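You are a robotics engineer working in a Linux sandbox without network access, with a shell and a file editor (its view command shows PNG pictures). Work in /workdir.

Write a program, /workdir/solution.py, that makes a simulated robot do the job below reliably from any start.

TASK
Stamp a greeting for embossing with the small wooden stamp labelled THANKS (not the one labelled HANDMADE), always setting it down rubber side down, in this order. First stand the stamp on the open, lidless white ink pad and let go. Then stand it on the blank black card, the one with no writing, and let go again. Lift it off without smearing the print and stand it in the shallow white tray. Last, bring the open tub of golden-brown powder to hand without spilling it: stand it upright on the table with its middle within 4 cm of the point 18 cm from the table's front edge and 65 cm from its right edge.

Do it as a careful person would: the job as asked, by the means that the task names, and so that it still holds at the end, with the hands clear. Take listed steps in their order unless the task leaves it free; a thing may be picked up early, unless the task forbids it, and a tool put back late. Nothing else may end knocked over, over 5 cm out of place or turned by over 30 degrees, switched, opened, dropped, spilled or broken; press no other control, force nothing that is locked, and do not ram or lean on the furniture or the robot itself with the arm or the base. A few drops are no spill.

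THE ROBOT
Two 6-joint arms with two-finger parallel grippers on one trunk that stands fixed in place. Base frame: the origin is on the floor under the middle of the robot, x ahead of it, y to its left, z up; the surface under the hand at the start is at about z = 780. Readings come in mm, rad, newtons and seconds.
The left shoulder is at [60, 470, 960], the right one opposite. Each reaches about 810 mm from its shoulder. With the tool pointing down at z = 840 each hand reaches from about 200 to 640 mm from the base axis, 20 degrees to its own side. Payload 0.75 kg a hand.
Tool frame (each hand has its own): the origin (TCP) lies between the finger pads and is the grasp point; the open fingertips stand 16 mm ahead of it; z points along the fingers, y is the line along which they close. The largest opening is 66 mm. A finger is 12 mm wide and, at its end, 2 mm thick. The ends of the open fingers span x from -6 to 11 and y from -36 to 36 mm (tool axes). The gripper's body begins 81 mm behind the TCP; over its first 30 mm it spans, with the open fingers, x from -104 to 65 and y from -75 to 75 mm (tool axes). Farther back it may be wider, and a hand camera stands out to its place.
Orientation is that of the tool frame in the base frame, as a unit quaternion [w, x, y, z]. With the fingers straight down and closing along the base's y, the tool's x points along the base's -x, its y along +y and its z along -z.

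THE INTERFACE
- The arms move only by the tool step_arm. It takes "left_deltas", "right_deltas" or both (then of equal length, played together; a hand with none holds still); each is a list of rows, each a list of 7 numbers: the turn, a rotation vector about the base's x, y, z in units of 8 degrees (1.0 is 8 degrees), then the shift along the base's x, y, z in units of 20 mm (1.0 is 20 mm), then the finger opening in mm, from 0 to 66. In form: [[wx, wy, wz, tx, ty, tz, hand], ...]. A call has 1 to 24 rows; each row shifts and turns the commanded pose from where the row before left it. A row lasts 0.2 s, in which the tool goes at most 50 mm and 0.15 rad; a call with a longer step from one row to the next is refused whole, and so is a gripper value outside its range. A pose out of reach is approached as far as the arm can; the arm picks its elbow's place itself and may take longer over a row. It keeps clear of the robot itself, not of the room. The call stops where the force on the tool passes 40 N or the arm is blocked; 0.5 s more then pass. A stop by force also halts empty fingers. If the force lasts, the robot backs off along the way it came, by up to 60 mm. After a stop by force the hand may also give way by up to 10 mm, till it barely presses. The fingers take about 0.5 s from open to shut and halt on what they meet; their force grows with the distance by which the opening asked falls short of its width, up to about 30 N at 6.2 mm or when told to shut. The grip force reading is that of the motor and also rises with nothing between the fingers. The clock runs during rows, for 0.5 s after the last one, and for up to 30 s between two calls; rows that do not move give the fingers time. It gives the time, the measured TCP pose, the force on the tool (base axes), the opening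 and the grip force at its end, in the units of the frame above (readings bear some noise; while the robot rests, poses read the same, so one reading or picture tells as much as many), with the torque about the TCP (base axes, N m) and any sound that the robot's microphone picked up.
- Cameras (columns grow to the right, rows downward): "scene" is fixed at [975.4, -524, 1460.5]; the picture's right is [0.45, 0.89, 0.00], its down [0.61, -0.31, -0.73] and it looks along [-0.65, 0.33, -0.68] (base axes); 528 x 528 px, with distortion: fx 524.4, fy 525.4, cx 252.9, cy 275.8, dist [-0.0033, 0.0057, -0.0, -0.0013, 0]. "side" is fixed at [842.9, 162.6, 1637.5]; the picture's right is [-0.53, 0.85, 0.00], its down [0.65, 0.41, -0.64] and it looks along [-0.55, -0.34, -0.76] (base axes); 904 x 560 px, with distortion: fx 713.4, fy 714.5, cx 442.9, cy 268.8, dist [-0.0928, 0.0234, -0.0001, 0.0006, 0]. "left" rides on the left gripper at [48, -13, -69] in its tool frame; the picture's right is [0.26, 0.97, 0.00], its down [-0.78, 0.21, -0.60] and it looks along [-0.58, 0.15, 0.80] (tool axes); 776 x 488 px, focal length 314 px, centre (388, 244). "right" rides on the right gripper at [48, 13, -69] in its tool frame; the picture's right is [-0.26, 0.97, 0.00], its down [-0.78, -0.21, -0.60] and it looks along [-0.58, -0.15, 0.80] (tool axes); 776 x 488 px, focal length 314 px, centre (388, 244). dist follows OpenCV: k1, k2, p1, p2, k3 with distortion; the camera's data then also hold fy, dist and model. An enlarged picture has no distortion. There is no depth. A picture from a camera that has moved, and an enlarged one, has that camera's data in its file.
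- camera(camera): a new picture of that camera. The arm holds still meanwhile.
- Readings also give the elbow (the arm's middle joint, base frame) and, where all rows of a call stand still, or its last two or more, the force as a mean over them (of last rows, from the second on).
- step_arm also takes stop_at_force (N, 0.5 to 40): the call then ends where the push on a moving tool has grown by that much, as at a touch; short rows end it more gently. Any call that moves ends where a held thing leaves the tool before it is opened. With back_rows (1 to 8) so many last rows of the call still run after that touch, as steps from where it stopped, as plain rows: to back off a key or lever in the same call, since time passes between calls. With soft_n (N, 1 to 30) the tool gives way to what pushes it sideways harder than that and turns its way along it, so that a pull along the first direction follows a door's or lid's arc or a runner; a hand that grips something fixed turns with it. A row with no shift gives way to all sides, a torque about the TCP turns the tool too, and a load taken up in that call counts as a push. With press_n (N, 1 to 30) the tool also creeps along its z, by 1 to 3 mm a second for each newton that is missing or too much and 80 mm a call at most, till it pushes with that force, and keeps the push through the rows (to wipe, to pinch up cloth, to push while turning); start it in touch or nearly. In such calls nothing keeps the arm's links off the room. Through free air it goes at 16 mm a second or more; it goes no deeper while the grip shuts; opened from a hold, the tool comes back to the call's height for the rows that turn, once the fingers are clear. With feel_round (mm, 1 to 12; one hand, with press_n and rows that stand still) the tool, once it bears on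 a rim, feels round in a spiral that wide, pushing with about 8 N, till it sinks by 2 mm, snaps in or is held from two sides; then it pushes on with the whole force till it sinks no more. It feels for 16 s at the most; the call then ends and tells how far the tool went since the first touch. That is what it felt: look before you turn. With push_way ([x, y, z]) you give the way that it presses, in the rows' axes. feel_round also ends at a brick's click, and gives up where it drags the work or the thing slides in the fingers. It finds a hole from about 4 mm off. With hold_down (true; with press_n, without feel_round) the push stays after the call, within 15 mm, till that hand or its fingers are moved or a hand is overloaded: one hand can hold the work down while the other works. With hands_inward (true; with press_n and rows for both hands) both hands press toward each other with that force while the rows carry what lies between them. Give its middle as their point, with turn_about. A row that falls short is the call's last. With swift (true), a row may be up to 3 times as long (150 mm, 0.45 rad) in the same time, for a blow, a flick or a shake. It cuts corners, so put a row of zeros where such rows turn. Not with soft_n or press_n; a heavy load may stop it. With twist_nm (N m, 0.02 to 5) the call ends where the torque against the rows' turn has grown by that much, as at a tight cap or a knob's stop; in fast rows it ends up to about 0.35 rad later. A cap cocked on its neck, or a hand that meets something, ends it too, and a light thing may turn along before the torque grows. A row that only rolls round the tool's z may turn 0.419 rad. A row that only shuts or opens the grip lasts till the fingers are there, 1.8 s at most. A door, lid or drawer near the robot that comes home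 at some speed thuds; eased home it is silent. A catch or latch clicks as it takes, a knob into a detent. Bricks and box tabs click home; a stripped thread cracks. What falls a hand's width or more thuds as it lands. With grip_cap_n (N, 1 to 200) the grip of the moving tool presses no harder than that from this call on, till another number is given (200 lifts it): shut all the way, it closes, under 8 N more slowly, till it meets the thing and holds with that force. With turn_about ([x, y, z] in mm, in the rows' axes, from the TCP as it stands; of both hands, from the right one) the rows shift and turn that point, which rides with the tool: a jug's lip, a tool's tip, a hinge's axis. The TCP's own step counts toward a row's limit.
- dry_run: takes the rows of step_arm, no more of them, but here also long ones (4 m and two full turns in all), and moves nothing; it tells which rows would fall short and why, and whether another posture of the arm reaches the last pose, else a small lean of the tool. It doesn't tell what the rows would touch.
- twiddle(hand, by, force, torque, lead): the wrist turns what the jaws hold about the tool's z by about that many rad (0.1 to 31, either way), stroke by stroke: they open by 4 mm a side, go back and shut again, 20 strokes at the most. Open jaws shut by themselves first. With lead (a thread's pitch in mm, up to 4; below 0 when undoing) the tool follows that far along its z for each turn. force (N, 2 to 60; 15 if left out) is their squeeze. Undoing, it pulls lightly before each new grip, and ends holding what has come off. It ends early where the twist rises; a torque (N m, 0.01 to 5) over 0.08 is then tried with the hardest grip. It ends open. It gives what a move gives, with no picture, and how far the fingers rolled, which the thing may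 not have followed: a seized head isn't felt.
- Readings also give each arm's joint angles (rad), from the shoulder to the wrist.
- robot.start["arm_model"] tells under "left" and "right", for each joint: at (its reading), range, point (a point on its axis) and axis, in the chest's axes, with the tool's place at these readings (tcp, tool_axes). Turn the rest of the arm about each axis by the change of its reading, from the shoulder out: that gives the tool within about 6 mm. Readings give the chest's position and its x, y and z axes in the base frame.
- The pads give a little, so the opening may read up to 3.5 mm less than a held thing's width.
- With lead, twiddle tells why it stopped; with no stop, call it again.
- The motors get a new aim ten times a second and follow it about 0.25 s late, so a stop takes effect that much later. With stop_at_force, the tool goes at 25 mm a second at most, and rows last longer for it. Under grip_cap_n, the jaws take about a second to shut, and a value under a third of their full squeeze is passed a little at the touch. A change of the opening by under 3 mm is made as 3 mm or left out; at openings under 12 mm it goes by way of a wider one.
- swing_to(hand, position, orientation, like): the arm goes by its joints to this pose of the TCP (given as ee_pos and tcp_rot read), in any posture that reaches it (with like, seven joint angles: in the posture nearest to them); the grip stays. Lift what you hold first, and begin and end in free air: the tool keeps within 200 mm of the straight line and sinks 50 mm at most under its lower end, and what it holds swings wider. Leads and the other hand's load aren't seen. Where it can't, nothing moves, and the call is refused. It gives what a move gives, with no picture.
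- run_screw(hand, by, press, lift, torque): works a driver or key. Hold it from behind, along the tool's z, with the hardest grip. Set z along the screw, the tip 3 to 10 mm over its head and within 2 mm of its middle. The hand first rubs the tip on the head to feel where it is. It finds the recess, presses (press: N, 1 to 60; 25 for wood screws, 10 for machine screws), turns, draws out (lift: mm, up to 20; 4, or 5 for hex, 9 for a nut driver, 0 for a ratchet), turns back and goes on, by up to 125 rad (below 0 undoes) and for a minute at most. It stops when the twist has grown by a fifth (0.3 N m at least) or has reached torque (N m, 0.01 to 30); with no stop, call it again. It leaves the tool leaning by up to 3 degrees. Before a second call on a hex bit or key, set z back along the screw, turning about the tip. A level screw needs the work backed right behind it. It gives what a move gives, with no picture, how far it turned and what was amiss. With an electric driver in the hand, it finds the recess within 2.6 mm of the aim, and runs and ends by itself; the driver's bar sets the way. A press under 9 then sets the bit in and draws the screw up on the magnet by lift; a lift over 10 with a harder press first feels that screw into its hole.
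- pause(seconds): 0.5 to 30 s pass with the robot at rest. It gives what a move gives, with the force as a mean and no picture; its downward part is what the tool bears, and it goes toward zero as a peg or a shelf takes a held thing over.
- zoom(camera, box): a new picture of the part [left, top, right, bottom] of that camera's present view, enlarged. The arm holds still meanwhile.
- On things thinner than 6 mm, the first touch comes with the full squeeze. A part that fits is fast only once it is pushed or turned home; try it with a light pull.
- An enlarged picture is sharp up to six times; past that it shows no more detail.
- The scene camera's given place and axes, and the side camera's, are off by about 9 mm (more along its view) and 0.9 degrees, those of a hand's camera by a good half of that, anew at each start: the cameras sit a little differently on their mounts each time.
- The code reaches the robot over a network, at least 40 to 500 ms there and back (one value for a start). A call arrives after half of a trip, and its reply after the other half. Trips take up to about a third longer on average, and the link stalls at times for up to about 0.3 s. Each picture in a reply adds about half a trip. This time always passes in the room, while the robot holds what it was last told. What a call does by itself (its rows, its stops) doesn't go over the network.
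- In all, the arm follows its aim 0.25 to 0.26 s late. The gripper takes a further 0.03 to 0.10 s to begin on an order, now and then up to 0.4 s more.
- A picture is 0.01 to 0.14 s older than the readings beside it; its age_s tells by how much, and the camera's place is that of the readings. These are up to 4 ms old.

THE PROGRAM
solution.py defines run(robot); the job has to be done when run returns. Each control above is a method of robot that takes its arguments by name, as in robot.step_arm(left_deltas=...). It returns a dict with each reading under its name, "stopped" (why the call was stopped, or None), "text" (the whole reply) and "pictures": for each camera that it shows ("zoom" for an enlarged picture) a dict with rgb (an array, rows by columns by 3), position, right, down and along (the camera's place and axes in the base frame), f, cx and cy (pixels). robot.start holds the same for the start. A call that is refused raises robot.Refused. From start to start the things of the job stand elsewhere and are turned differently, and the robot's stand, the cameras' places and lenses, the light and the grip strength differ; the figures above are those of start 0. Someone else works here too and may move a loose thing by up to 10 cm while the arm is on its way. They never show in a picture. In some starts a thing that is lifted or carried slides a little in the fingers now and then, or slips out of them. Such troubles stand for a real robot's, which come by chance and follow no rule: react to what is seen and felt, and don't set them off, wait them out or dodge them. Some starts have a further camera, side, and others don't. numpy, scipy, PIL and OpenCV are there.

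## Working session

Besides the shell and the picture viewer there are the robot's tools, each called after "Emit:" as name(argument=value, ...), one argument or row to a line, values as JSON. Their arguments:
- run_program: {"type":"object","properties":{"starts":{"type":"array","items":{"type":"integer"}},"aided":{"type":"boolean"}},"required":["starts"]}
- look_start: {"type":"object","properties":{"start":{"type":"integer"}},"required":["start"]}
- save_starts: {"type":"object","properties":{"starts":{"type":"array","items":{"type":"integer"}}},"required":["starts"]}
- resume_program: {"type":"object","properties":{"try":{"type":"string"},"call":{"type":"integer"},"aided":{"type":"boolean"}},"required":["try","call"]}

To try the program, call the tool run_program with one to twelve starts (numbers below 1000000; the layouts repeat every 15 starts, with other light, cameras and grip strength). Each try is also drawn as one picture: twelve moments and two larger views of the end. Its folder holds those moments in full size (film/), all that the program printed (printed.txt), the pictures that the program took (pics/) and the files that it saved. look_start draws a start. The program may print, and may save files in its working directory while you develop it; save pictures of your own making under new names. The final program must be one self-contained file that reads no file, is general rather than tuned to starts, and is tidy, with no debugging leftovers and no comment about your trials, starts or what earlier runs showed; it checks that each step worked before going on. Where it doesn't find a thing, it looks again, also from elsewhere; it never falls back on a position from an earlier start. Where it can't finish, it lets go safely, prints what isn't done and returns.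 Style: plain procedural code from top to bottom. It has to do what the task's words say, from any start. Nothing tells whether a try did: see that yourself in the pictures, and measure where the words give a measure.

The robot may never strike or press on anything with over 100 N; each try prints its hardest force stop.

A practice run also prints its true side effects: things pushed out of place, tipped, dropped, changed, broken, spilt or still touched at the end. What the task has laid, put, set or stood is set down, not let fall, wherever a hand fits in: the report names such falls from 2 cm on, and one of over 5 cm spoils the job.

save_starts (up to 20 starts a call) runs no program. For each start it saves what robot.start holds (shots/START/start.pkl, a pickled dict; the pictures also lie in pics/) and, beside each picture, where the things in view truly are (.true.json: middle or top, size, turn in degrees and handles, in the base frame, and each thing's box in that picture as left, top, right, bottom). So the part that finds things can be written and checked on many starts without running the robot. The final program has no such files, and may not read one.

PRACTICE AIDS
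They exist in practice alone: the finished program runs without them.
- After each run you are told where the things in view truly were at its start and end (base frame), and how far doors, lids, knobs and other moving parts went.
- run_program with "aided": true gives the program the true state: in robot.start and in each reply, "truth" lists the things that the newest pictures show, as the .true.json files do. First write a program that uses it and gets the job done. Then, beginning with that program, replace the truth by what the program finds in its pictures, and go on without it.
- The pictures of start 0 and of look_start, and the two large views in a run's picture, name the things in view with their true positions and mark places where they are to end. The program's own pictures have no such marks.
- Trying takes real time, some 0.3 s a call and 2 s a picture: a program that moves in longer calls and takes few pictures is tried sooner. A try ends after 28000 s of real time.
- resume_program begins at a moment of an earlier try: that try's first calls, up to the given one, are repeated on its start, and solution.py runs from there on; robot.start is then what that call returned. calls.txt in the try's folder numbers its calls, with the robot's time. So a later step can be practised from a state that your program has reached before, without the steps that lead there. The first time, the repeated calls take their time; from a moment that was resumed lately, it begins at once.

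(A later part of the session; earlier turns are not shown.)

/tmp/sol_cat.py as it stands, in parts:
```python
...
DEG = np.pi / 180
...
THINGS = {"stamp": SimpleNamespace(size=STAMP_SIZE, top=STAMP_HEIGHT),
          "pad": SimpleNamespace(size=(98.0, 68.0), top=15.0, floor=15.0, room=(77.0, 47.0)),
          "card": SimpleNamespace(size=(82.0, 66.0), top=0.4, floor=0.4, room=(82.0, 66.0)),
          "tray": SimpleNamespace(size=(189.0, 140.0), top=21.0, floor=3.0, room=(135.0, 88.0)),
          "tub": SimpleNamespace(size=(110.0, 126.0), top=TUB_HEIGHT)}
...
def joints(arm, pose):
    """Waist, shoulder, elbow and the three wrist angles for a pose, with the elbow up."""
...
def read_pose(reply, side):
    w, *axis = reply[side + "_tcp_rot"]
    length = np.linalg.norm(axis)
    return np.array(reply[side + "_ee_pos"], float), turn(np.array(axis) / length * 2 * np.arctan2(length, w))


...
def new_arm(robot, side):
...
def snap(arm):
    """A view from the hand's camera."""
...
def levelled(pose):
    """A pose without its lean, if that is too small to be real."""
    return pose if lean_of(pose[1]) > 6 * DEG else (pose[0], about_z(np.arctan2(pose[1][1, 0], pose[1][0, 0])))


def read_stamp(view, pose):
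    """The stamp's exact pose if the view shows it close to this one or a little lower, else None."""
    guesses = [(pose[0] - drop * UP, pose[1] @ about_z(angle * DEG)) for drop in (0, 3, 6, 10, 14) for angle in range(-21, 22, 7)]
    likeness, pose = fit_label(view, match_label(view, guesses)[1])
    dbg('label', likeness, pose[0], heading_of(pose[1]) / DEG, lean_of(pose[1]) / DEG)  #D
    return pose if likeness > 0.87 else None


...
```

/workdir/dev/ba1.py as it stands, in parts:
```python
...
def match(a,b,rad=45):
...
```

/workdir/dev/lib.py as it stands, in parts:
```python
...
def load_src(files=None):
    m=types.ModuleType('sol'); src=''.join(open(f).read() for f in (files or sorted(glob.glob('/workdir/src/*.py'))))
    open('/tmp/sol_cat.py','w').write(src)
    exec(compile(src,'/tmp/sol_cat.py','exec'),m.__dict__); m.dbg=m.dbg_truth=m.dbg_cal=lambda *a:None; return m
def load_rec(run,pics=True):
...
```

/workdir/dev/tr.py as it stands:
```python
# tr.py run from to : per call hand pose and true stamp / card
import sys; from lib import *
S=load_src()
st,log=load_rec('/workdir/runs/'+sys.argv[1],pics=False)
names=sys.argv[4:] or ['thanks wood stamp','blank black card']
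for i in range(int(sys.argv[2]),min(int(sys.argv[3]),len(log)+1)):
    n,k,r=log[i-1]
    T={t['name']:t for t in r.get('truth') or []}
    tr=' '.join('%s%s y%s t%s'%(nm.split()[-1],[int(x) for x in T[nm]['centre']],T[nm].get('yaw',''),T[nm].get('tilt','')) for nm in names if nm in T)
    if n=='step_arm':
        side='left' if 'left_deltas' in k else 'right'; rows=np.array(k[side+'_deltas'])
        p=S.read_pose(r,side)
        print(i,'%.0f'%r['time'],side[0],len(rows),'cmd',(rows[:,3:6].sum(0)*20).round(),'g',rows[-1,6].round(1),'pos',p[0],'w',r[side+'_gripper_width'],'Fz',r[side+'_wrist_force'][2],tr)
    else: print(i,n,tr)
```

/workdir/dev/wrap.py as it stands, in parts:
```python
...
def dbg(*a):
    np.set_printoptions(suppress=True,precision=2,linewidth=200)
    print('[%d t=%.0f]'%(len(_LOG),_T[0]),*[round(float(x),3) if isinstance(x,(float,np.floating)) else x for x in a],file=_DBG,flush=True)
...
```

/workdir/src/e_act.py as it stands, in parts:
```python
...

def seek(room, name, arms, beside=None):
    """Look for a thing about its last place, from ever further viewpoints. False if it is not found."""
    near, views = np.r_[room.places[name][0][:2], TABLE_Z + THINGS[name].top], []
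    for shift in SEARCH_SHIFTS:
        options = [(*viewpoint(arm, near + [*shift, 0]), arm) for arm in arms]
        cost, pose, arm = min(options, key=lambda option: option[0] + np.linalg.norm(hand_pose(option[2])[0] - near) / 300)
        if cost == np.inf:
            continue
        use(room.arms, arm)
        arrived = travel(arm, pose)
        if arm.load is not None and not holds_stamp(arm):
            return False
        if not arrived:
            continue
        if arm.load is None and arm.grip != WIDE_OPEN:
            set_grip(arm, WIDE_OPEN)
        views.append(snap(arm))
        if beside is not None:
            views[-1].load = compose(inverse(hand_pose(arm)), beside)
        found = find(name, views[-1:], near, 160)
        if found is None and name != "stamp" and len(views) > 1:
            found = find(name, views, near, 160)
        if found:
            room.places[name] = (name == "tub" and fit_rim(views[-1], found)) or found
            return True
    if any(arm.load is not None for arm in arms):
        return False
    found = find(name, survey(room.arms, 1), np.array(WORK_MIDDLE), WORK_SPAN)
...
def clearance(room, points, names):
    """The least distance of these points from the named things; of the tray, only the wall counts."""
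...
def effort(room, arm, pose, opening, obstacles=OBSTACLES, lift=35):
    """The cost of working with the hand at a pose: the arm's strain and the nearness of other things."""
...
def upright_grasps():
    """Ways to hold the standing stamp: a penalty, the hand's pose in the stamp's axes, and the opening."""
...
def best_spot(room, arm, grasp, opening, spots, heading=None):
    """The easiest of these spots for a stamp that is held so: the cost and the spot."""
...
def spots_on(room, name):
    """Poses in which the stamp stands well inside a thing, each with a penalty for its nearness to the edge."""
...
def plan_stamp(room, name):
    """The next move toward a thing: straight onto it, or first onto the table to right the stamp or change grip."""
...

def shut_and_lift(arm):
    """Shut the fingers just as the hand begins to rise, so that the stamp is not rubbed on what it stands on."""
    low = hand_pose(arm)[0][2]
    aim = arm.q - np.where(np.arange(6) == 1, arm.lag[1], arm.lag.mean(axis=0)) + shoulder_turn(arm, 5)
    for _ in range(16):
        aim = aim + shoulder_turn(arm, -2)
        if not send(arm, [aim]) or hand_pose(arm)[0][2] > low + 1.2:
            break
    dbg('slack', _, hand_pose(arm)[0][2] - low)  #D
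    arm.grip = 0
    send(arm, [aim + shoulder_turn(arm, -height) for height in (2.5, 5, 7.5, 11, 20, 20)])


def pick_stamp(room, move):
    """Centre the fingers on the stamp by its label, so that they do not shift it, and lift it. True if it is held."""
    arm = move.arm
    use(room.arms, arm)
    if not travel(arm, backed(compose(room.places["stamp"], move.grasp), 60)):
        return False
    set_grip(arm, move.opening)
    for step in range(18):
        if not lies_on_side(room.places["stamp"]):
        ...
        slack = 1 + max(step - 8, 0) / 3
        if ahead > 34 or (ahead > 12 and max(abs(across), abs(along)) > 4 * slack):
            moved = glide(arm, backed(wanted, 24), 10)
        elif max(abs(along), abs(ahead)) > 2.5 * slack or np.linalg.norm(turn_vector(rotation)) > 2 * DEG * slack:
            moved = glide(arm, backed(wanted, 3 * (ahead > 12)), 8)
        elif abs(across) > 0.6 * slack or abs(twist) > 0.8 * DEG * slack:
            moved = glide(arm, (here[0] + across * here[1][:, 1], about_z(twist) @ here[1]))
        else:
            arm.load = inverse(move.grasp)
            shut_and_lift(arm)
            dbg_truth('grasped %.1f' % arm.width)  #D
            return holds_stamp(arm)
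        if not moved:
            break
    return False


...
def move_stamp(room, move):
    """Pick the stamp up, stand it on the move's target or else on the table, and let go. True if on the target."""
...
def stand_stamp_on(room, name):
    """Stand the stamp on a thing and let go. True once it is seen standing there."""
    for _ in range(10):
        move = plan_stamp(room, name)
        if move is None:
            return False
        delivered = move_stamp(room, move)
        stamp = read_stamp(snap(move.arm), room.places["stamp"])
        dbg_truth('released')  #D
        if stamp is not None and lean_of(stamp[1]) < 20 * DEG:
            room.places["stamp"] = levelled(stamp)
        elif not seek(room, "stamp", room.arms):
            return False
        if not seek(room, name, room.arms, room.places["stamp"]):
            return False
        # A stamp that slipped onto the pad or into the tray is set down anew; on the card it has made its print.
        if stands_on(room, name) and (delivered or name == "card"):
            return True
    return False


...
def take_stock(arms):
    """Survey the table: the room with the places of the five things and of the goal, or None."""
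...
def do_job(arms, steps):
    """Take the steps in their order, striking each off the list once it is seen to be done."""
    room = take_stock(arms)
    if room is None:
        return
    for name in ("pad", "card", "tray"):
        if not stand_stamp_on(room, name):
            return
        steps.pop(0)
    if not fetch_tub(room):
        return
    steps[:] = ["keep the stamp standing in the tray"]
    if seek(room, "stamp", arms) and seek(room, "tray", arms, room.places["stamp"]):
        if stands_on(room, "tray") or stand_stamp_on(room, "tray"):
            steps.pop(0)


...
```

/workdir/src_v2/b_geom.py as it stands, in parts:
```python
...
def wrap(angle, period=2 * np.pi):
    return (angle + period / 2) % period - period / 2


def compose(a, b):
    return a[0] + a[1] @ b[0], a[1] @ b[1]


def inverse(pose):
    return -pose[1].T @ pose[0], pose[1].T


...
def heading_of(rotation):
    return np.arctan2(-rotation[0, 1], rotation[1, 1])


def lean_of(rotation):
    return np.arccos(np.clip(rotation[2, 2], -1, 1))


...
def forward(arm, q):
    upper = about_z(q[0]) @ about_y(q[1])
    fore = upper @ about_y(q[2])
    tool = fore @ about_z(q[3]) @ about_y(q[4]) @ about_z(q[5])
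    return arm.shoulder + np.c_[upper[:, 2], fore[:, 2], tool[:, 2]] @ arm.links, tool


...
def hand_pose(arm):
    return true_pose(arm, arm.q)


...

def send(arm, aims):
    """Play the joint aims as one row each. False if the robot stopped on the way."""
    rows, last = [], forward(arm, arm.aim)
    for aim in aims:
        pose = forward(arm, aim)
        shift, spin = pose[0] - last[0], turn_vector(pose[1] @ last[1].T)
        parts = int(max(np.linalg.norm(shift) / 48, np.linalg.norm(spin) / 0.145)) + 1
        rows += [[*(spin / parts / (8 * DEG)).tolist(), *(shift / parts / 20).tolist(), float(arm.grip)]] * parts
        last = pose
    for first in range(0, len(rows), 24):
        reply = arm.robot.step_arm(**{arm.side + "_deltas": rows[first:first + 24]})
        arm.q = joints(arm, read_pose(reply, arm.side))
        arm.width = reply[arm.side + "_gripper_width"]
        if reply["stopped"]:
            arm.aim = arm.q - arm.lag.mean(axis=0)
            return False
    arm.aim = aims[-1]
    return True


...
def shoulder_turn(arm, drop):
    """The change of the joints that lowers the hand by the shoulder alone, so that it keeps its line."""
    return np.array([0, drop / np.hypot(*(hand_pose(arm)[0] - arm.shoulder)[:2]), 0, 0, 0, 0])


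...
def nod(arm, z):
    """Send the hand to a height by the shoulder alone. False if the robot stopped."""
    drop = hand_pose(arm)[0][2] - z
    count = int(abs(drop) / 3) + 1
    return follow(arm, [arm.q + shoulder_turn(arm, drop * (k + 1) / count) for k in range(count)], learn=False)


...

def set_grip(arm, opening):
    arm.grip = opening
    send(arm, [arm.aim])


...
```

```bash
cd /workdir; cut -c1-170 runs/014_start14/dbg.txt; echo; sed -n '/plan card/,/plan tub/p' runs/014_start16/dbg.txt | cut -c1-150 | grep -v "slid"; python3 dev/cardlog.py 014_start16 014_start18 014_start24
```

```text
[42 t=60] right [ 1.48  0.27 -0.47 -3.83 -1.74 -0.97] [-3.06  3.69 -1.07] [ 1.79  4.35 -3.38]
[42 t=60] left [-0.64  0.2  -0.34  3.72  1.63 -0.73] [ 3.06 -3.69 -1.67] [ 2.12 -2.32  5.16]
[42 t=60] find stamp False 0.991 (array([ 545.48, -328.91,  805.16]), np.float64(-153.95071503814532), np.float64(1.8402726342459375))
[42 t=60] find pad 0.91 1.0 [ 420. -234.  795.] 12.0
[42 t=60] find card 0.985 1.0 [ 452.  -116.   780.4] 94.0
[42 t=60] find tray 0.978 1.0 [422. 120. 801.] 99.5
[42 t=60] find tub 0.882 1.0 [ 668. -276.  822.] 136.0
[42 t=60] goal [ 475.13 -388.    780.  ]
[42 t=60] FAKE stamp [80.94 58.73  0.  ] 11.128
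[42 t=60] FAKE pad [69.74 71.67  0.  ] -14.603
[42 t=60] FAKE card [-10.53  59.07   0.  ] 1.168
[42 t=60] FAKE tray [-9.26 28.53  0.  ] 20.373
[42 t=60] FAKE tub [14.21 -4.8   0.  ] 17.723
[42 t=60] plan pad inf None
[42 t=60] plan table inf None
[43 t=93] real time 234.732 cpu 51.234

[94 t=155] plan card 3.014 ('right', 94, 22, 50.0)
[97 t=160] label 0.989 [ 313.49 -153.1   820.23] -86.044 0.749
[97 t=160] centre [ 2.71  0.4  65.57] 0.044
[99 t=163] label 0.987 [ 313.19 -153.4   821.21] -86.05 0.411
[99 t=163] centre [ 1.71  1.2  22.81] 0.002
[101 t=164] label 0.973 [ 313.15 -153.78  821.85] -86.024 0.203
[101 t=164] centre [1.35 1.16 2.22] 0.093
[103 t=166] label 0.975 [ 313.23 -153.84  821.54] -86.019 0.161
[103 t=166] centre [ 2.49 -1.43  1.63] -0.08
[105 t=168] label 0.974 [ 313.34 -153.84  821.5 ] -86.004 0.199
[105 t=168] centre [2.53 0.8  1.44] 0.185
[107 t=169] label 0.971 [ 313.09 -153.84  821.89] -86.085 0.123
[107 t=169] centre [-0.46  0.26  0.25] -0.081
[111 t=172] slack 3 3.22
[112 t=174] # grasped 26.9 TRUE [320.0, -148.0, 828.0] -86.0 3
[113 t=174] label 0.966 [ 319.27 -149.14  842.02] -86.519 3.071
[117 t=180] label 0.976 [350.71  79.65 832.75] -98.338 0.213
[117 t=180] still card 0.045 0.592
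[120 t=184] find card 0.409 0.826 [510.34  64.   780.4 ] 4.0
[122 t=186] find card 0.963 0.467 [352.34 -18.   780.4 ] 92.0
[122 t=186] find card 0.96 0.466 [352.34 -18.   780.4 ] 93.0
[124 t=188] find card 0.41 0.887 [510.34  70.   780.4 ] 1.0
[124 t=188] find card 0.96 0.466 [352.34 -18.   780.4 ] 93.0
[126 t=190] find card 0.999 0.55 [350.34 -20.   780.4 ] 93.0
[127 t=190] label 0.975 [347.66 -19.37 881.22] -103.601 11.908
[129 t=193] label 0.975 [348.45 -18.69 837.32] -103.867 11.495
[129 t=193] still card 0.987 0.463
[131 t=197] label 0.972 [352.78 -17.06 817.69] -86.607 0.669
[131 t=197] ease 11.055 [ 2.44  2.94 11.29] 0.669
[133 t=198] label 0.971 [351.76 -19.63 812.75] -86.468 1.236
[133 t=198] ease 5.801 [1.42 0.37 6.35] 1.236
[135 t=199] label 0.973 [351.72 -19.69 812.3 ] -86.455 1.319
[135 t=199] ease 5.324 [1.38 0.31 5.9 ] 1.319
[137 t=200] label 0.972 [351.44 -19.92 811.1 ] -86.47 1.403
[137 t=200] ease 4.058 [1.1  0.08 4.7 ] 1.403
[139 t=201] label 0.972 [351.53 -19.88 810.5 ] -86.565 1.309
[139 t=201] ease 3.493 [1.19 0.12 4.1 ] 1.309
[141 t=202] label 0.972 [351.42 -20.08 810.04] -86.561 1.326
[141 t=202] ease 3.03 [ 1.07 -0.08  3.64] 1.326
[141 t=202] # delivered True TRUE [351.0, -20.0, 796.0] -86.0 1
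[145 t=207] label 0.992 [350.74 -21.26 806.27] -87.415 0.742
[145 t=207] # released TRUE [350.0, -21.0, 794.0] -87.0 0
[149 t=211] find card 0.997 0.659 [350.34 -22.   780.4 ] 92.0
[149 t=211] plan tray 0.764 ('left', -87, 8, 50.0)
[154 t=222] label 0.995 [350.03 -21.94 806.44] -87.651 1.177
[154 t=222] centre [ 2.28 -0.03 61.6 ] -0.274
[156 t=224] label 0.995 [350.15 -21.87 807.22] -87.639 0.662
[156 t=224] centre [-4.67  2.85 20.73] 0.113
[158 t=226] label 0.996 [350.06 -21.94 807.12] -87.637 0.643
[158 t=226] centre [-1.86  1.16 22.73] 0.155
[160 t=227] label 0.994 [349.82 -21.89 807.54] -87.655 0.525
[160 t=227] centre [-0.23 -0.11  3.62] 0.002
[162 t=229] label 0.994 [349.92 -21.85 807.48] -87.64 0.37
[162 t=229] centre [0.3  0.58 0.83] 0.115
[164 t=231] slack 1 1.334
[165 t=232] # grasped 26.9 TRUE [350.0, -23.0, 800.0] -87.0 1
[166 t=232] label 0.988 [349.84 -23.28 813.47] -87.723 1.047
[173 t=242] label 0.985 [359.9  201.73 842.39] -72.215 0.777
[173 t=242] still tray 0.47 0.299
[176 t=246] find tray 0.962 0.306 [335.67 183.52 801.  ] 157.5
[178 t=248] find tray 0.983 0.434 [335.67 185.52 801.  ] 153.0
[178 t=248] find tray 0.984 0.566 [335.67 185.52 801.  ] 153.5
[179 t=248] label 0.958 [288.42 164.37 891.88] -70.585 15.857
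[183 t=254] label 0.987 [334.58 187.82 839.19] -56.217 0.968
[183 t=254] still tray 0.98 0.338
[185 t=258] touch 1.148 short 1.882
[186 t=259] touch 1.148 short 5.882
[187 t=260] # delivered True TRUE [332.0, 186.0, 797.0] -57.0 1
[191 t=266] label 0.994 [333.86 185.18 809.1 ] -57.616 1.19
[191 t=266] # released TRUE [331.0, 186.0, 797.0] -57.0 0
[195 t=271] find tray 0.985 0.724 [335.67 185.52 801.  ] 154.5
[198 t=278] find pad 0.968 1.0 [ 309.63 -154.3   795.  ] 94.0
[200 t=281] find tub 0.998 0.997 [ 548.11 -241.08  822.  ] 24.5
[200 t=281] rim 0.522 [ 545.61 -241.58  827.  ]
[200 t=281] plan tub 0.128 ('right', (-1, 0, -1), 0, 5, array([ 0.,  0., 42.]), 26)
014_start16
  142 r open card [-0.5 -0.5] max 1.0 stamp [351. -20. 796.] [-1. -1. -2.] -1.0 tilt 1 0
  165 l shut card [2.75 1.  ] max 5.0 stamp [350. -21. 794.] [ 0. -2.  6.] 0.0 tilt 0 1
014_start18
  130 r open card [ 0.  -0.5] max 1.0 stamp [460. -82. 796.] [-1. -1. -2.] 0.0 tilt 1 0
  154 r shut card [0.5 0.5] max 1.0 stamp [459. -83. 794.] [ 4.  5. 20.] 0.0 tilt 0 2
014_start24
  148 r open card [-0.25 -0.25] max 1.0 stamp [449. -70. 795.] [-1. -1. -1.] 0.0 tilt 1 0
  172 l shut card [0. 0.] max 0.0 stamp [448. -71. 794.] [ 1. -2. 13.] 1.0 tilt 0 1
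```

```bash
cd /workdir && cat > dev/lift.py <<'EOF'
# the calls of each shut_and_lift: joint readings
import sys,re; from lib import *
S=load_src()
from types import SimpleNamespace as NS
for run in sys.argv[1:]:
    run=run.rstrip('/').split('/')[-1]
    st,log=load_rec('/workdir/runs/'+run,pics=False); arms={s:S.new_arm(NS(start=st),s) for s in('right','left')}
    for l in open('/workdir/runs/'+run+'/dbg.txt'):
        m=re.match(r'\[(\d+) t=\d+\] slack (\d+)',l)
        if not m: continue
        e,n=int(m[1]),int(m[2])+1; side='left' if 'left_deltas' in log[e-1][1] else 'right'
        ps=[S.read_pose(log[i][2],side) for i in range(e-n-2,e+1) if side+'_ee_pos' in log[i][2]]
        z=np.array([p[0][2] for p in ps]); q=np.array([S.joints(arms[side],p) for p in ps])
        cm=[np.array(log[i][1][side+'_deltas'])[:,5].sum()*20 for i in range(e-n,e+1)]
        fz=[log[i][2][side+'_wrist_force'][2] for i in range(e-n-2,e+1) if side+'_ee_pos' in log[i][2]]
        print(run[4:],e,side[0],'r%.0f'%np.hypot(*(ps[0][0]-arms[side].shoulder)[:2]),'cmd0 %.1f'%cm[0],'dz',np.round(z[1:]-z[0],1),'dq',np.round((q[-2]-q[0])[[1,2,4]]*1000,1),'Fz',np.round(fz[0]),np.round(fz[-2]),np.round(fz[-1]))
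EOF
python3 dev/lift.py runs/014_start16 runs/014_start18 runs/014_start24 runs/013_*
```

```text
start16 73 r r461 cmd0 11.3 dz [ 0.3  0.9  1.3 19.4] dq [-0.1 -5.2 12.4] Fz 2.0 -7.0 -8.0
start16 111 r r405 cmd0 12.3 dz [-0.1  0.1  0.5  3.  23.2] dq [-5.4 -4.5 12.1] Fz 4.0 -7.0 -8.0
start16 164 l r566 cmd0 13.2 dz [0.5 1.6 7.9] dq [-0.3 -5.   8.4] Fz 5.0 -1.0 -6.0
start18 74 r r416 cmd0 10.8 dz [ 0.3  0.5  0.7  3.6 22. ] dq [-7.4 -2.2 -5.1] Fz 2.0 -6.0 -7.0
start18 110 r r427 cmd0 -1.3 dz [ 0.1  0.6  0.5  2.7 21.9] dq [-6.4  0.2  2.7] Fz -6.0 -7.0 -8.0
start18 153 r r557 cmd0 15.8 dz [-0.1 -0.3  0.4  0.7  0.9  3.9 25.2] dq [-5.7 -3.   6.6] Fz 2.0 -6.0 -6.0
start18 206 l r550 cmd0 14.9 dz [-0.6 -0.4 -0.1  0.2  0.7  1.4 24.7] dq [-3.1  1.  -4.1] Fz 3.0 -8.0 -4.0
start24 57 r r555 cmd0 9.6 dz [-0.2  0.   0.5  0.6  0.7  1.  18.5] dq [-0.3 -3.2  4.1] Fz 3.0 -3.0 -5.0
start24 108 r r391 cmd0 8.5 dz [ 0.1  0.2  0.5  0.8  4.  24.2] dq [-9.6 -1.  -1.1] Fz 2.0 -6.0 -7.0
start24 171 l r660 cmd0 14.4 dz [-0.3 -0.9 -1.1 -0.6 -0.2  0.6  0.9 14.6] dq [-1.7  2.  -5.5] Fz 3.0 -6.0 -9.0
start0 65 r r349 cmd0 -2.4 dz [ 0.2 -0.1  0.1  1.2 22. ] dq [-2.5 -1.8 11.4] Fz -8.0 -11.0 -8.0
start0 97 r r325 cmd0 7.2 dz [-0.2 -0.1  0.1  1.6 22. ] dq [-4.3 -1.   1.6] Fz 6.0 -6.0 -10.0
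start0 140 r r493 cmd0 12.1 dz [ 0.8  1.3 15.4] dq [ 0.5 -5.8  5.1] Fz 2.0 -4.0 -8.0
start10 66 r r458 cmd0 8.7 dz [ 0.9  1.   1.1  1.4  2.1 20.6] dq [-2.4 -4.1  3. ] Fz 3.0 -5.0 -6.0
start10 98 r r457 cmd0 18.0 dz [-0.2  0.2  1.5 21.3] dq [-3.9  1.1  2.2] Fz 4.0 -8.0 -8.0
start10 138 l r568 cmd0 9.9 dz [ 0.1  0.   0.1  0.2  0.   0.3  0.7  2.7 20.6] dq [-4.  -1.4 -1.5] Fz 4.0 -6.0 -8.0
start11 60 r r381 cmd0 -1.3 dz [ 0.1  0.4  0.6  1.   3.1 23. ] dq [-5.9 -4.   8.1] Fz -6.0 -8.0 -7.0
start11 94 r r385 cmd0 10.2 dz [ 0.4  0.5  0.8  1.7 23.4] dq [-2.1 -4.   6.6] Fz 4.0 -8.0 -6.0
start11 142 l r608 cmd0 12.5 dz [ 0.5  0.5  0.5  0.7  0.7  0.4  0.7  2.  20.8] dq [-4.1  0.8  2.2] Fz 4.0 -8.0 -8.0
start12 65 r r407 cmd0 -2.6 dz [ 0.3  0.5  0.7  1.8 23.1] dq [-5.3  1.6  0.6] Fz -6.0 -9.0 -8.0
start12 97 r r446 cmd0 15.3 dz [-0.2  0.   0.7  1.8 22.7] dq [-3.9 -0.   0.3] Fz 5.0 -9.0 -6.0
start12 139 l r600 cmd0 12.1 dz [ 0.3  0.4  0.8  1.2  1.7 16.1] dq [-1.7 -2.8  4.5] Fz 3.0 -4.0 -5.0
start13 59 r r448 cmd0 8.6 dz [-0.1  0.1  0.3  0.6  0.8  1.1 22. ] dq [-1.1 -2.7  3.5] Fz 5.0 -8.0 -7.0
start13 95 r r364 cmd0 8.8 dz [ 0.1  0.4  0.7  2.5 23.4] dq [-6.2 -1.  -2.7] Fz 4.0 -8.0 -8.0
start13 141 r r491 cmd0 15.4 dz [-0.1  0.2  1.9 15.9] dq [-0.2 -6.1  8.2] Fz 4.0 -5.0 -7.0
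start4 59 r r497 cmd0 10.3 dz [-2.1 -2.1 -1.7 -1.4 -0.4 -0.2  0.2  2.1 20.9] dq [-7.6  6.4 -5.3] Fz 5.0 -7.0 -9.0
start4 91 r r453 cmd0 15.2 dz [-0.2 -0.1  0.8  2.3 23. ] dq [-5.5  0.8  3.4] Fz 6.0 -7.0 -6.0
start4 150 l r664 cmd0 10.8 dz [ 1.   0.8  0.8  0.3  0.6  0.2  0.7  1.4  1.6 20.1] dq [-2.9  0.5  4.4] Fz 3.0 -7.0 -7.0
start8 59 r r361 cmd0 6.6 dz [-0.2 -0.2 -0.1 -0.1  0.8  4.8 22. ] dq [-14.2   1.6   0. ] Fz 6.0 -6.0 -10.0
start8 88 r r369 cmd0 11.2 dz [-0.1  0.2  1.3  3.3 23. ] dq [-8.9 -0.1  3.5] Fz 6.0 -9.0 -9.0
start8 130 l r599 cmd0 10.5 dz [ 0.4  0.4  0.9  0.2  0.1  0.2  0.4  0.5  0.9  1.7 21.6] dq [-4.3  4.6 -6.5] Fz 3.0 -8.0 -9.0
start9 58 r r555 cmd0 8.7 dz [ 0.4  0.4  0.6  1.   1.8 16.4] dq [ 0.5 -7.8  9.2] Fz 3.0 -5.0 -4.0
start9 91 r r394 cmd0 10.0 dz [-0.3 -0.1  0.1  1.3 20.6] dq [-3.9  1.1 -0.5] Fz 6.0 -8.0 -8.0
start9 143 l r663 cmd0 12.9 dz [-0.1  0.2  0.4  0.8  9.4] dq [-0.3 -0.7 -1.9] Fz 4.0 -3.0 -7.0
```

```bash
cd /workdir && ls runs/014_start16; grep -rl "smeared" runs/*/*.txt 2>/dev/null | head; cat dev/x_card.py; python3 dev/tr.py 014_start16 140 168 | cut -c1-190
```

```text
cal.pkl
calls.txt
dbg.txt
film
film.png
pics
printed.txt
rec.pkl
solution.py

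def do_job(arms):
    room = take_stock(arms)
    stand_stamp_on(room, 'pad')
    rng = np.random.default_rng(2)
    for cyc in range(12):
        spots = stamp_spots(room, 'card'); opts = []
        for arm in arms:
            for pen, grasp, opening in stamp_grasps():
                c = pen + effort(room, arm, compose(room.places['stamp'], grasp), opening, others_than(support_of(room, room.places['stamp'])))
                if c < 5 and opening < 60:
                    c += best_spot(room, arm, grasp, opening, 'card', spots)[0]
                    if c < 6: opts.append((c, arm, grasp, opening))
        c, arm, grasp, opening = opts[rng.integers(len(opts))]
        dbg('CYCLE', cyc, arm.side, 180 - lean_of(grasp[1]) / DEG, c)
        if grasp_stamp(room, arm, grasp, opening):
            if not deliver_stamp(room, arm, opening, 'card', spots): return 'not delivered'
            room.places["stamp"] = levelled(compose(hand_pose(arm), arm.load))
        let_go(arm, opening)
        st = read_stamp(snap(arm), room.places['stamp'])
        if st is not None: room.places['stamp'] = levelled(st)
    return 'experiment'
140 202 r 1 cmd [-0. -0. -1.] g 0.0 pos [348.6 -17.5 811.7] w 26.9 Fz 4.1 stamp[351, -20, 796] y-86.0 t1 card[350, -20, 780] y t
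141 camera stamp[351, -20, 796] y-86.0 t1 card[350, -20, 780] y t
142 204 r 1 cmd [ 2.  3. 11.] g 34.9 pos [347.6 -18.3 811.6] w 34.9 Fz -1.4 stamp[350, -21, 794] y-87.0 t0 card[350, -21, 780] y t
143 205 r 1 cmd [0. 0. 0.] g 50.0 pos [347.7 -18.2 811.7] w 49.9 Fz -0.6 stamp[350, -21, 794] y-87.0 t0 card[350, -21, 780] y t
144 207 r 8 cmd [  2. -22.  53.] g 50.0 pos [349.5 -37.  856.7] w 49.9 Fz -5.7 stamp[350, -21, 794] y-87.0 t0 card[350, -21, 780] y t
145 camera stamp[350, -21, 794] y-87.0 t0 card[350, -21, 780] y t
146 208 r 3 cmd [ 2.  2. 28.] g 50.0 pos [350.4 -37.2 881.6] w 49.9 Fz -8.2 stamp[350, -21, 794] y-87.0 t0 card[350, -21, 780] y t
147 210 r 7 cmd [-21.   1.  12.] g 50.0 pos [333.8 -34.3 915.3] w 49.9 Fz -2.7 stamp[350, -21, 794] y-87.0 t0 card[350, -21, 780] y t
148 211 r 1 cmd [0. 0. 0.] g 66.0 pos [333.9 -34.  915.2] w 65.9 Fz 3.6 stamp[350, -21, 794] y-87.0 t0 card[350, -21, 780] y t
149 camera stamp[350, -21, 794] y-87.0 t0 card[350, -21, 780] y t
150 216 r 18 cmd [  -1. -451.  117.] g 66.0 pos [ 331.8 -480.7 1029.6] w 65.9 Fz -7.8 stamp[350, -21, 794] y-87.0 t0 card[350, -21, 780] y t
151 220 l 18 cmd [  29. -430. -153.] g 66.0 pos [349.6  -2.6 872.7] w 65.9 Fz -1.6 stamp[350, -21, 794] y-87.0 t0 card[350, -21, 780] y t
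152 221 l 3 cmd [ 6. -4. -7.] g 66.0 pos [351.8  -7.3 866. ] w 65.9 Fz 1.2 stamp[350, -21, 794] y-87.0 t0 card[350, -21, 780] y t
153 222 l 1 cmd [0. 0. 0.] g 50.0 pos [352.5  -8.2 866.1] w 49.9 Fz 2.8 stamp[350, -21, 794] y-87.0 t0 card[350, -21, 780] y t
154 camera stamp[350, -21, 794] y-87.0 t0 card[350, -21, 780] y t
155 224 l 6 cmd [ -5.   1. -45.] g 50.0 pos [349.6  -7.7 825.2] w 49.9 Fz 4.5 stamp[350, -21, 794] y-87.0 t0 card[350, -21, 780] y t
156 camera stamp[350, -21, 794] y-87.0 t0 card[350, -21, 780] y t
157 226 l 3 cmd [ 3. -3.  6.] g 50.0 pos [351.3  -9.8 827.4] w 49.9 Fz 1.3 stamp[350, -21, 794] y-87.0 t0 card[350, -21, 780] y t
158 camera stamp[350, -21, 794] y-87.0 t0 card[350, -21, 780] y t
159 227 l 5 cmd [ -0.  -6. -19.] g 50.0 pos [352.9 -14.  809.2] w 49.9 Fz 2.5 stamp[350, -21, 794] y-87.0 t0 card[350, -21, 780] y t
160 camera stamp[350, -21, 794] y-87.0 t0 card[350, -21, 780] y t
161 229 l 3 cmd [-2.  3. -6.] g 50.0 pos [352.4 -14.7 806.4] w 49.9 Fz 4.9 stamp[350, -21, 794] y-87.0 t0 card[350, -21, 780] y t
162 camera stamp[350, -21, 794] y-87.0 t0 card[350, -21, 780] y t
163 230 l 1 cmd [ 2. -2. 13.] g 50.0 pos [352.3 -14.3 806.9] w 49.9 Fz -2.0 stamp[350, -21, 794] y-87.0 t0 card[350, -21, 780] y t
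164 231 l 1 cmd [ 0. -0.  2.] g 50.0 pos [351.6 -15.1 808. ] w 49.9 Fz -0.9 stamp[350, -21, 794] y-87.0 t0 card[350, -21, 780] y t
165 232 l 6 cmd [ 3. -4. 20.] g 0.0 pos [353.2 -16.4 814.3] w 26.9 Fz -5.7 stamp[350, -23, 800] y-87.0 t1 card[352, -19, 780] y t
166 camera stamp[350, -23, 800] y-87.0 t1 card[352, -19, 780] y t
167 234 l 4 cmd [-2.  2. 20.] g 0.0 pos [350.8 -13.2 832.3] w 26.9 Fz -9.4 stamp[347, -20, 818] y-87.0 t1 card[352, -19, 780] y t
```

```bash
cd /workdir && python3 - <<'EOF'
p='src/b_geom.py'; s=open(p).read()
s=s.replace('''def send(arm, aims):
    """Play the joint aims as one row each. False if the robot stopped on the way."""
    rows, last = [], forward(arm, arm.aim)
    for aim in aims:
''','''def send(arm, aims, openings=None):
    """Play the joint aims as one row each, with the grip as it is or as listed. False if the robot stopped."""
    rows, last = [], forward(arm, arm.aim)
    for aim, arm.grip in zip(aims, openings or [arm.grip] * len(aims)):
''')
s=s.replace('''    for aim, arm.grip in zip(aims, openings or [arm.grip] * len(aims)):
        pose = forward(arm, aim)''','''    for aim, opening in zip(aims, openings or [arm.grip] * len(aims)):
        pose = forward(arm, aim)''')
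s=s.replace('''float(arm.grip)]] * parts
        last = pose
''','''float(opening)]] * parts
        last, arm.grip = pose, opening
''')
s=s.replace('''def set_grip(arm, opening):
    arm.grip = opening
    send(arm, [arm.aim])
''','''def set_grip(arm, opening):
    send(arm, [arm.aim], [opening])
''')
open(p,'w').write(s)

p='src/e_act.py'; s=open(p).read()
a=s.index('def shut_and_lift(arm):'); b=s.index('def pick_stamp(')
s=s[:a]+'''def shut_while_rising(arm):
    """Take up the shoulder's dead travel and shut the fingers on the way up: gripped on the card, the stamp would smear."""
    moved = arm.q[1] + shoulder_turn(arm, -1.5)[1]
    aim = arm.q - np.where(np.arange(6) == 1, arm.lag[1], arm.lag.mean(axis=0)) + shoulder_turn(arm, 5)
    for _ in range(24):
        aim = aim + shoulder_turn(arm, -2)
        if not send(arm, [aim]) or arm.q[1] < moved:
            break
    dbg('slack', _)  #D
    send(arm, [aim + shoulder_turn(arm, -height) for height in (2, 4, 6.5, 9, 12, 20, 20)], [arm.grip] + [0] * 6)


'''+s[b:]
s=s.replace('''            arm.load = inverse(move.grasp)
            shut_and_lift(arm)
''','''            arm.load = compose(inverse(here), room.places["stamp"])
            if clearance(room, room.places["stamp"][0][None] * [1, 1, 0], ["card"]) < 28:
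                shut_while_rising(arm)
            else:
                set_grip(arm, 0)
                nod(arm, here[0][2] + 20)
''')
s=s.replace('''def seek(room, name, arms, beside=None):''','''def seek(room, name, arms):''')
s=s.replace('''        if beside is not None:
            views[-1].load = compose(inverse(hand_pose(arm)), beside)
''','''        if arm.load is None and name != "stamp":
            views[-1].load = compose(inverse(hand_pose(arm)), room.places["stamp"])
''')
s=s.replace('seek(room, name, room.arms, room.places["stamp"])','seek(room, name, room.arms)')
s=s.replace('seek(room, "tray", arms, room.places["stamp"])','seek(room, "tray", arms)')
s=s.replace('''        move = plan_stamp(room, name)
        if move is None:
            return False
        delivered''','''        move = plan_stamp(room, name)
        if move is None and all(seek(room, thing, room.arms) for thing in THINGS):
            move = plan_stamp(room, name)
        if move is None:
            return False
        delivered''')
open(p,'w').write(s)
EOF
cat > dev/x_card.py <<'EOF'

def do_job(arms, steps):
    room = take_stock(arms)
    stand_stamp_on(room, 'pad')
    rng = np.random.default_rng(int(room.goal[0] * 100))
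    spots = [(0, s) for p, s in spots_on(room, 'card') if abs(wrap(heading_of(s[1]) - heading_of(room.places['card'][1]), np.pi / 2)) < 25 * DEG]
    for cyc in range(11):
        opts = []
        for arm in arms:
            for pen, grasp, opening in upright_grasps():
                c = pen + effort(room, arm, compose(room.places['stamp'], grasp), opening)
                if c < 5 and opening < 60:
                    c += best_spot(room, arm, grasp, opening, spots)[0]
                    if c < 6: opts.append((c, arm, grasp, opening))
        left = [o for o in opts if o[1].side == 'left']
        if left and cyc % 3: opts = left
        c, arm, grasp, opening = opts[rng.integers(len(opts))]
        dbg('CYCLE', cyc, arm.side, 180 - lean_of(grasp[1]) / DEG, c)
        move_stamp(room, SimpleNamespace(arm=arm, grasp=grasp, opening=opening, target='card', spots=spots))
        st = read_stamp(snap(arm), room.places['stamp'])
        if st is not None: room.places['stamp'] = levelled(st)
        else: seek(room, 'stamp', arms)
EOF
dev/build.sh dev/x_card.py
```

```text
1407 solution.py
```

Emit:
run_program(
  starts=[16,4,8],
  aided=true,
)

```text
start 16: the program ran to its end; ended at 607 s after 570 calls; force stops 0; side effects: none; picture: runs/015_start16/film.png
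truly, at the start (base frame, mm): thanks wood stamp middle [438.0, -215.0, 793.0], turned 27.0 degrees; clear ink pad middle [312.0, -153.0, 787.0], turned -86.0 degrees; blank black card middle [350.0, -20.0, 780.0], its own corners [[315.0, 19.0, 780.0], [319.0, -63.0, 780.0], [385.0, -59.0, 780.0], [381.0, 23.0, 780.0]], 100% lying open; powder catch tray middle [332.0, 186.0, 791.0], turned 155.0 degrees; champagne powder tub middle [547.0, -239.0, 807.0], turned 116.0 degrees; table front strip top [325.0, -150.0, 780.0], turned -90.0 degrees; thank you stamp middle [550.0, 119.0, 788.0], turned -90.0 degrees; left clip middle [569.0, -285.0, 822.0], turned to 62.0 degrees (shut 0.0, open 95.0); right clip middle [524.0, -192.0, 816.0], turned to 96.0 degrees (shut 0.0, open 95.0); love stamp middle [568.0, 127.0, 788.0], turned -90.0 degrees; big dandelion stamp middle [579.0, 69.0, 788.0], turned -90.0 degrees; second dandelion stamp middle [580.0, 88.0, 788.0], turned -90.0 degrees; hello stamp middle [589.0, 141.0, 788.0], turned -90.0 degrees; clear stamp sheet middle [608.0, 117.0, 786.0], turned -66.0 degrees; powder spoon middle [500.0, -535.0, 787.0], turned 82.0 degrees; wish stamp middle [626.0, 151.0, 788.0], turned -90.0 degrees
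truly, at the end (base frame, mm): thanks wood stamp middle [347.0, -21.0, 794.0], turned 163.0 degrees; clear ink pad middle [312.0, -153.0, 787.0], turned -86.0 degrees; blank black card middle [349.0, -17.0, 780.0], its own corners [[317.0, 25.0, 780.0], [314.0, -57.0, 780.0], [380.0, -59.0, 780.0], [383.0, 22.0, 780.0]], 100% lying open; powder catch tray middle [332.0, 186.0, 791.0], turned 155.0 degrees; champagne powder tub middle [547.0, -239.0, 807.0], turned 116.0 degrees; table front strip top [325.0, -150.0, 780.0], turned -90.0 degrees; powder spoon middle [500.0, -535.0, 787.0], turned 82.0 degrees; kraft gift tag middle [510.0, 465.0, 780.0], its own corners [[485.0, 491.0, 780.0], [490.0, 421.0, 780.0], [536.0, 425.0, 780.0], [531.0, 494.0, 780.0]], 100% lying open; blank cream card middle [515.0, 350.0, 780.0], its own corners [[485.0, 397.0, 780.0], [479.0, 307.0, 780.0], [545.0, 303.0, 780.0], [551.0, 392.0, 780.0]], 100% lying open; white gift tag middle [510.0, 575.0, 780.0], its own corners [[490.0, 605.0, 780.0], [484.0, 535.0, 780.0], [529.0, 531.0, 780.0], [535.0, 601.0, 780.0]], 100% lying open; left clip middle [569.0, -285.0, 822.0], turned to 62.0 degrees (shut 0.0, open 95.0); heat tool middle [575.0, -651.0, 805.0], turned -82.0 degrees; fine brush middle [485.0, -710.0, 785.0], turned -88.0 degrees; coral ink lid middle [620.0, 350.0, 793.0], turned -94.0 degrees; coral ink pad middle [620.0, 350.0, 787.0], turned -94.0 degrees; handmade wood stamp middle [610.0, 550.0, 793.0], turned -98.0 degrees
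truly, parts that move: left clip turns from 0 (shut) to 95 (open) degrees: 62 at the start, 62 to 62 on the way, 62 at the end; right clip turns from 0 (shut) to 95 (open) degrees: 96 at the start, 96 to 96 on the way, 96 at the end; heat tool switch slides from 0 (shut) to 8 (open) mm: 0 at the start, 0 to 0 on the way, 0 at the end
Not done: stand the stamp on the ink pad; stand it on the black card; stand it in the tray; fetch the tub.

start 4: the program ran to its end; ended at 779 s after 584 calls; force stops 0; side effects: none; picture: runs/015_start4/film.png
truly, at the start (base frame, mm): thanks wood stamp middle [489.0, -222.0, 793.0], turned -13.0 degrees; clear ink pad middle [340.0, -116.0, 787.0], turned 66.0 degrees; blank black card middle [450.0, -70.0, 780.0], its own corners [[415.0, -31.0, 780.0], [419.0, -113.0, 780.0], [485.0, -109.0, 780.0], [481.0, -27.0, 780.0]], 100% lying open; powder catch tray middle [465.0, 160.0, 791.0], turned 68.0 degrees; champagne powder tub middle [689.0, -335.0, 807.0], turned 151.0 degrees; table front strip top [425.0, -200.0, 780.0], turned -90.0 degrees; right clip middle [643.0, -309.0, 816.0], turned to 96.0 degrees (shut 0.0, open 95.0); thank you stamp middle [650.0, 69.0, 788.0], turned -90.0 degrees; left clip middle [733.0, -360.0, 822.0], turned to 62.0 degrees (shut 0.0, open 95.0); powder spoon middle [600.0, -585.0, 787.0], turned 82.0 degrees; love stamp middle [668.0, 77.0, 788.0], turned -90.0 degrees; big dandelion stamp middle [679.0, 19.0, 788.0], turned -90.0 degrees; second dandelion stamp middle [680.0, 38.0, 788.0], turned -90.0 degrees; clear stamp sheet middle [708.0, 67.0, 786.0], turned -66.0 degrees; wish stamp middle [726.0, 101.0, 788.0], turned -90.0 degrees; blank cream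 card middle [615.0, 300.0, 780.0], its own corners [[585.0, 347.0, 780.0], [579.0, 257.0, 780.0], [645.0, 253.0, 780.0], [651.0, 343.0, 780.0]], 100% lying open
truly, at the end (base frame, mm): thanks wood stamp middle [452.0, -69.0, 794.0], turned 104.0 degrees; clear ink pad middle [340.0, -116.0, 787.0], turned 66.0 degrees; blank black card middle [453.0, -66.0, 780.0], its own corners [[419.0, -25.0, 780.0], [421.0, -107.0, 780.0], [487.0, -106.0, 780.0], [485.0, -24.0, 780.0]], 100% lying open; powder catch tray middle [465.0, 160.0, 791.0], turned 68.0 degrees; champagne powder tub middle [689.0, -335.0, 807.0], turned 151.0 degrees; table front strip top [425.0, -200.0, 780.0], turned -90.0 degrees; kraft gift tag middle [610.0, 415.0, 780.0], its own corners [[585.0, 441.0, 780.0], [590.0, 371.0, 780.0], [636.0, 375.0, 780.0], [631.0, 445.0, 780.0]], 100% lying open; powder spoon middle [600.0, -585.0, 787.0], turned 82.0 degrees; white gift tag middle [610.0, 525.0, 780.0], its own corners [[590.0, 555.0, 780.0], [583.0, 485.0, 780.0], [629.0, 481.0, 780.0], [635.0, 551.0, 780.0]], 100% lying open; blank cream card middle [615.0, 300.0, 780.0], its own corners [[585.0, 347.0, 780.0], [579.0, 257.0, 780.0], [645.0, 253.0, 780.0], [651.0, 343.0, 780.0]], 100% lying open; right clip middle [643.0, -309.0, 816.0], turned to 96.0 degrees (shut 0.0, open 95.0); handmade wood stamp middle [710.0, 500.0, 793.0], turned -98.0 degrees
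truly, parts that move: right clip turns from 0 (shut) to 95 (open) degrees: 96 at the start, 96 to 96 on the way, 96 at the end; left clip turns from 0 (shut) to 95 (open) degrees: 62 at the start, 62 to 62 on the way, 62 at the end; heat tool switch slides from 0 (shut) to 8 (open) mm: 0 at the start, 0 to 0 on the way, 0 at the end
Not done: stand the stamp on the ink pad; stand it on the black card; stand it in the tray; fetch the tub.

start 8: the program ran to its end; ended at 643 s after 524 calls; force stops 0; side effects: none; picture: runs/015_start8/film.png
truly, at the start (base frame, mm): thanks wood stamp middle [373.0, -288.0, 793.0], turned -44.0 degrees; clear ink pad middle [288.0, -182.0, 787.0], turned -13.0 degrees; blank black card middle [350.0, -70.0, 780.0], its own corners [[315.0, -31.0, 780.0], [319.0, -113.0, 780.0], [385.0, -109.0, 780.0], [381.0, -27.0, 780.0]], 100% lying open; powder catch tray middle [379.0, 168.0, 791.0], turned 86.0 degrees; champagne powder tub middle [659.0, -328.0, 807.0], turned -93.0 degrees; table front strip top [325.0, -200.0, 780.0], turned -90.0 degrees; big dandelion stamp middle [579.0, 19.0, 788.0], turned -90.0 degrees; love stamp middle [568.0, 77.0, 788.0], turned -90.0 degrees; second dandelion stamp middle [580.0, 38.0, 788.0], turned -90.0 degrees; right clip middle [656.0, -381.0, 816.0], turned to 96.0 degrees (shut 0.0, open 95.0); powder spoon middle [500.0, -585.0, 787.0], turned 82.0 degrees; clear stamp sheet middle [608.0, 67.0, 786.0], turned -66.0 degrees; left clip middle [662.0, -277.0, 822.0], turned to 62.0 degrees (shut 0.0, open 95.0); wish stamp middle [626.0, 101.0, 788.0], turned -90.0 degrees; sage ink lid middle [620.0, 185.0, 793.0], turned -85.0 degrees; sage ink pad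 middle [620.0, 185.0, 787.0], turned -85.0 degrees
truly, at the end (base frame, mm): thanks wood stamp middle [353.0, -68.0, 794.0], turned -87.0 degrees; clear ink pad middle [287.0, -184.0, 787.0], turned -13.0 degrees; blank black card middle [348.0, -69.0, 780.0], its own corners [[313.0, -30.0, 780.0], [317.0, -112.0, 780.0], [383.0, -108.0, 780.0], [378.0, -26.0, 780.0]], 100% lying open; powder catch tray middle [379.0, 168.0, 791.0], turned 86.0 degrees; champagne powder tub middle [659.0, -328.0, 807.0], turned -93.0 degrees; table front strip top [325.0, -200.0, 780.0], turned -90.0 degrees; kraft gift tag middle [510.0, 415.0, 780.0], its own corners [[485.0, 441.0, 780.0], [490.0, 371.0, 780.0], [536.0, 375.0, 780.0], [531.0, 444.0, 780.0]], 100% lying open; powder spoon middle [500.0, -585.0, 787.0], turned 82.0 degrees; white gift tag middle [510.0, 525.0, 780.0], its own corners [[490.0, 555.0, 780.0], [484.0, 485.0, 780.0], [529.0, 481.0, 780.0], [535.0, 551.0, 780.0]], 100% lying open; blank cream card middle [515.0, 300.0, 780.0], its own corners [[485.0, 347.0, 780.0], [479.0, 257.0, 780.0], [545.0, 253.0, 780.0], [551.0, 342.0, 780.0]], 100% lying open; handmade wood stamp middle [610.0, 500.0, 793.0], turned -98.0 degrees; coral ink lid middle [620.0, 300.0, 793.0], turned -94.0 degrees; coral ink pad middle [620.0, 300.0, 787.0], turned -94.0 degrees; heat tool middle [575.0, -701.0, 805.0], turned -82.0 degrees; right clip middle [656.0, -381.0, 816.0], turned to 96.0 degrees (shut 0.0, open 95.0); fine brush middle [485.0, -760.0, 785.0], turned -88.0 degrees
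truly, parts that move: right clip turns from 0 (shut) to 95 (open) degrees: 96 at the start, 96 to 96 on the way, 96 at the end; left clip turns from 0 (shut) to 95 (open) degrees: 62 at the start, 62 to 62 on the way, 62 at the end; heat tool switch slides from 0 (shut) to 8 (open) mm: 0 at the start, 0 to 0 on the way, 0 at the end
Not done: stand the stamp on the ink pad; stand it on the black card; stand it in the tray; fetch the tub.
```

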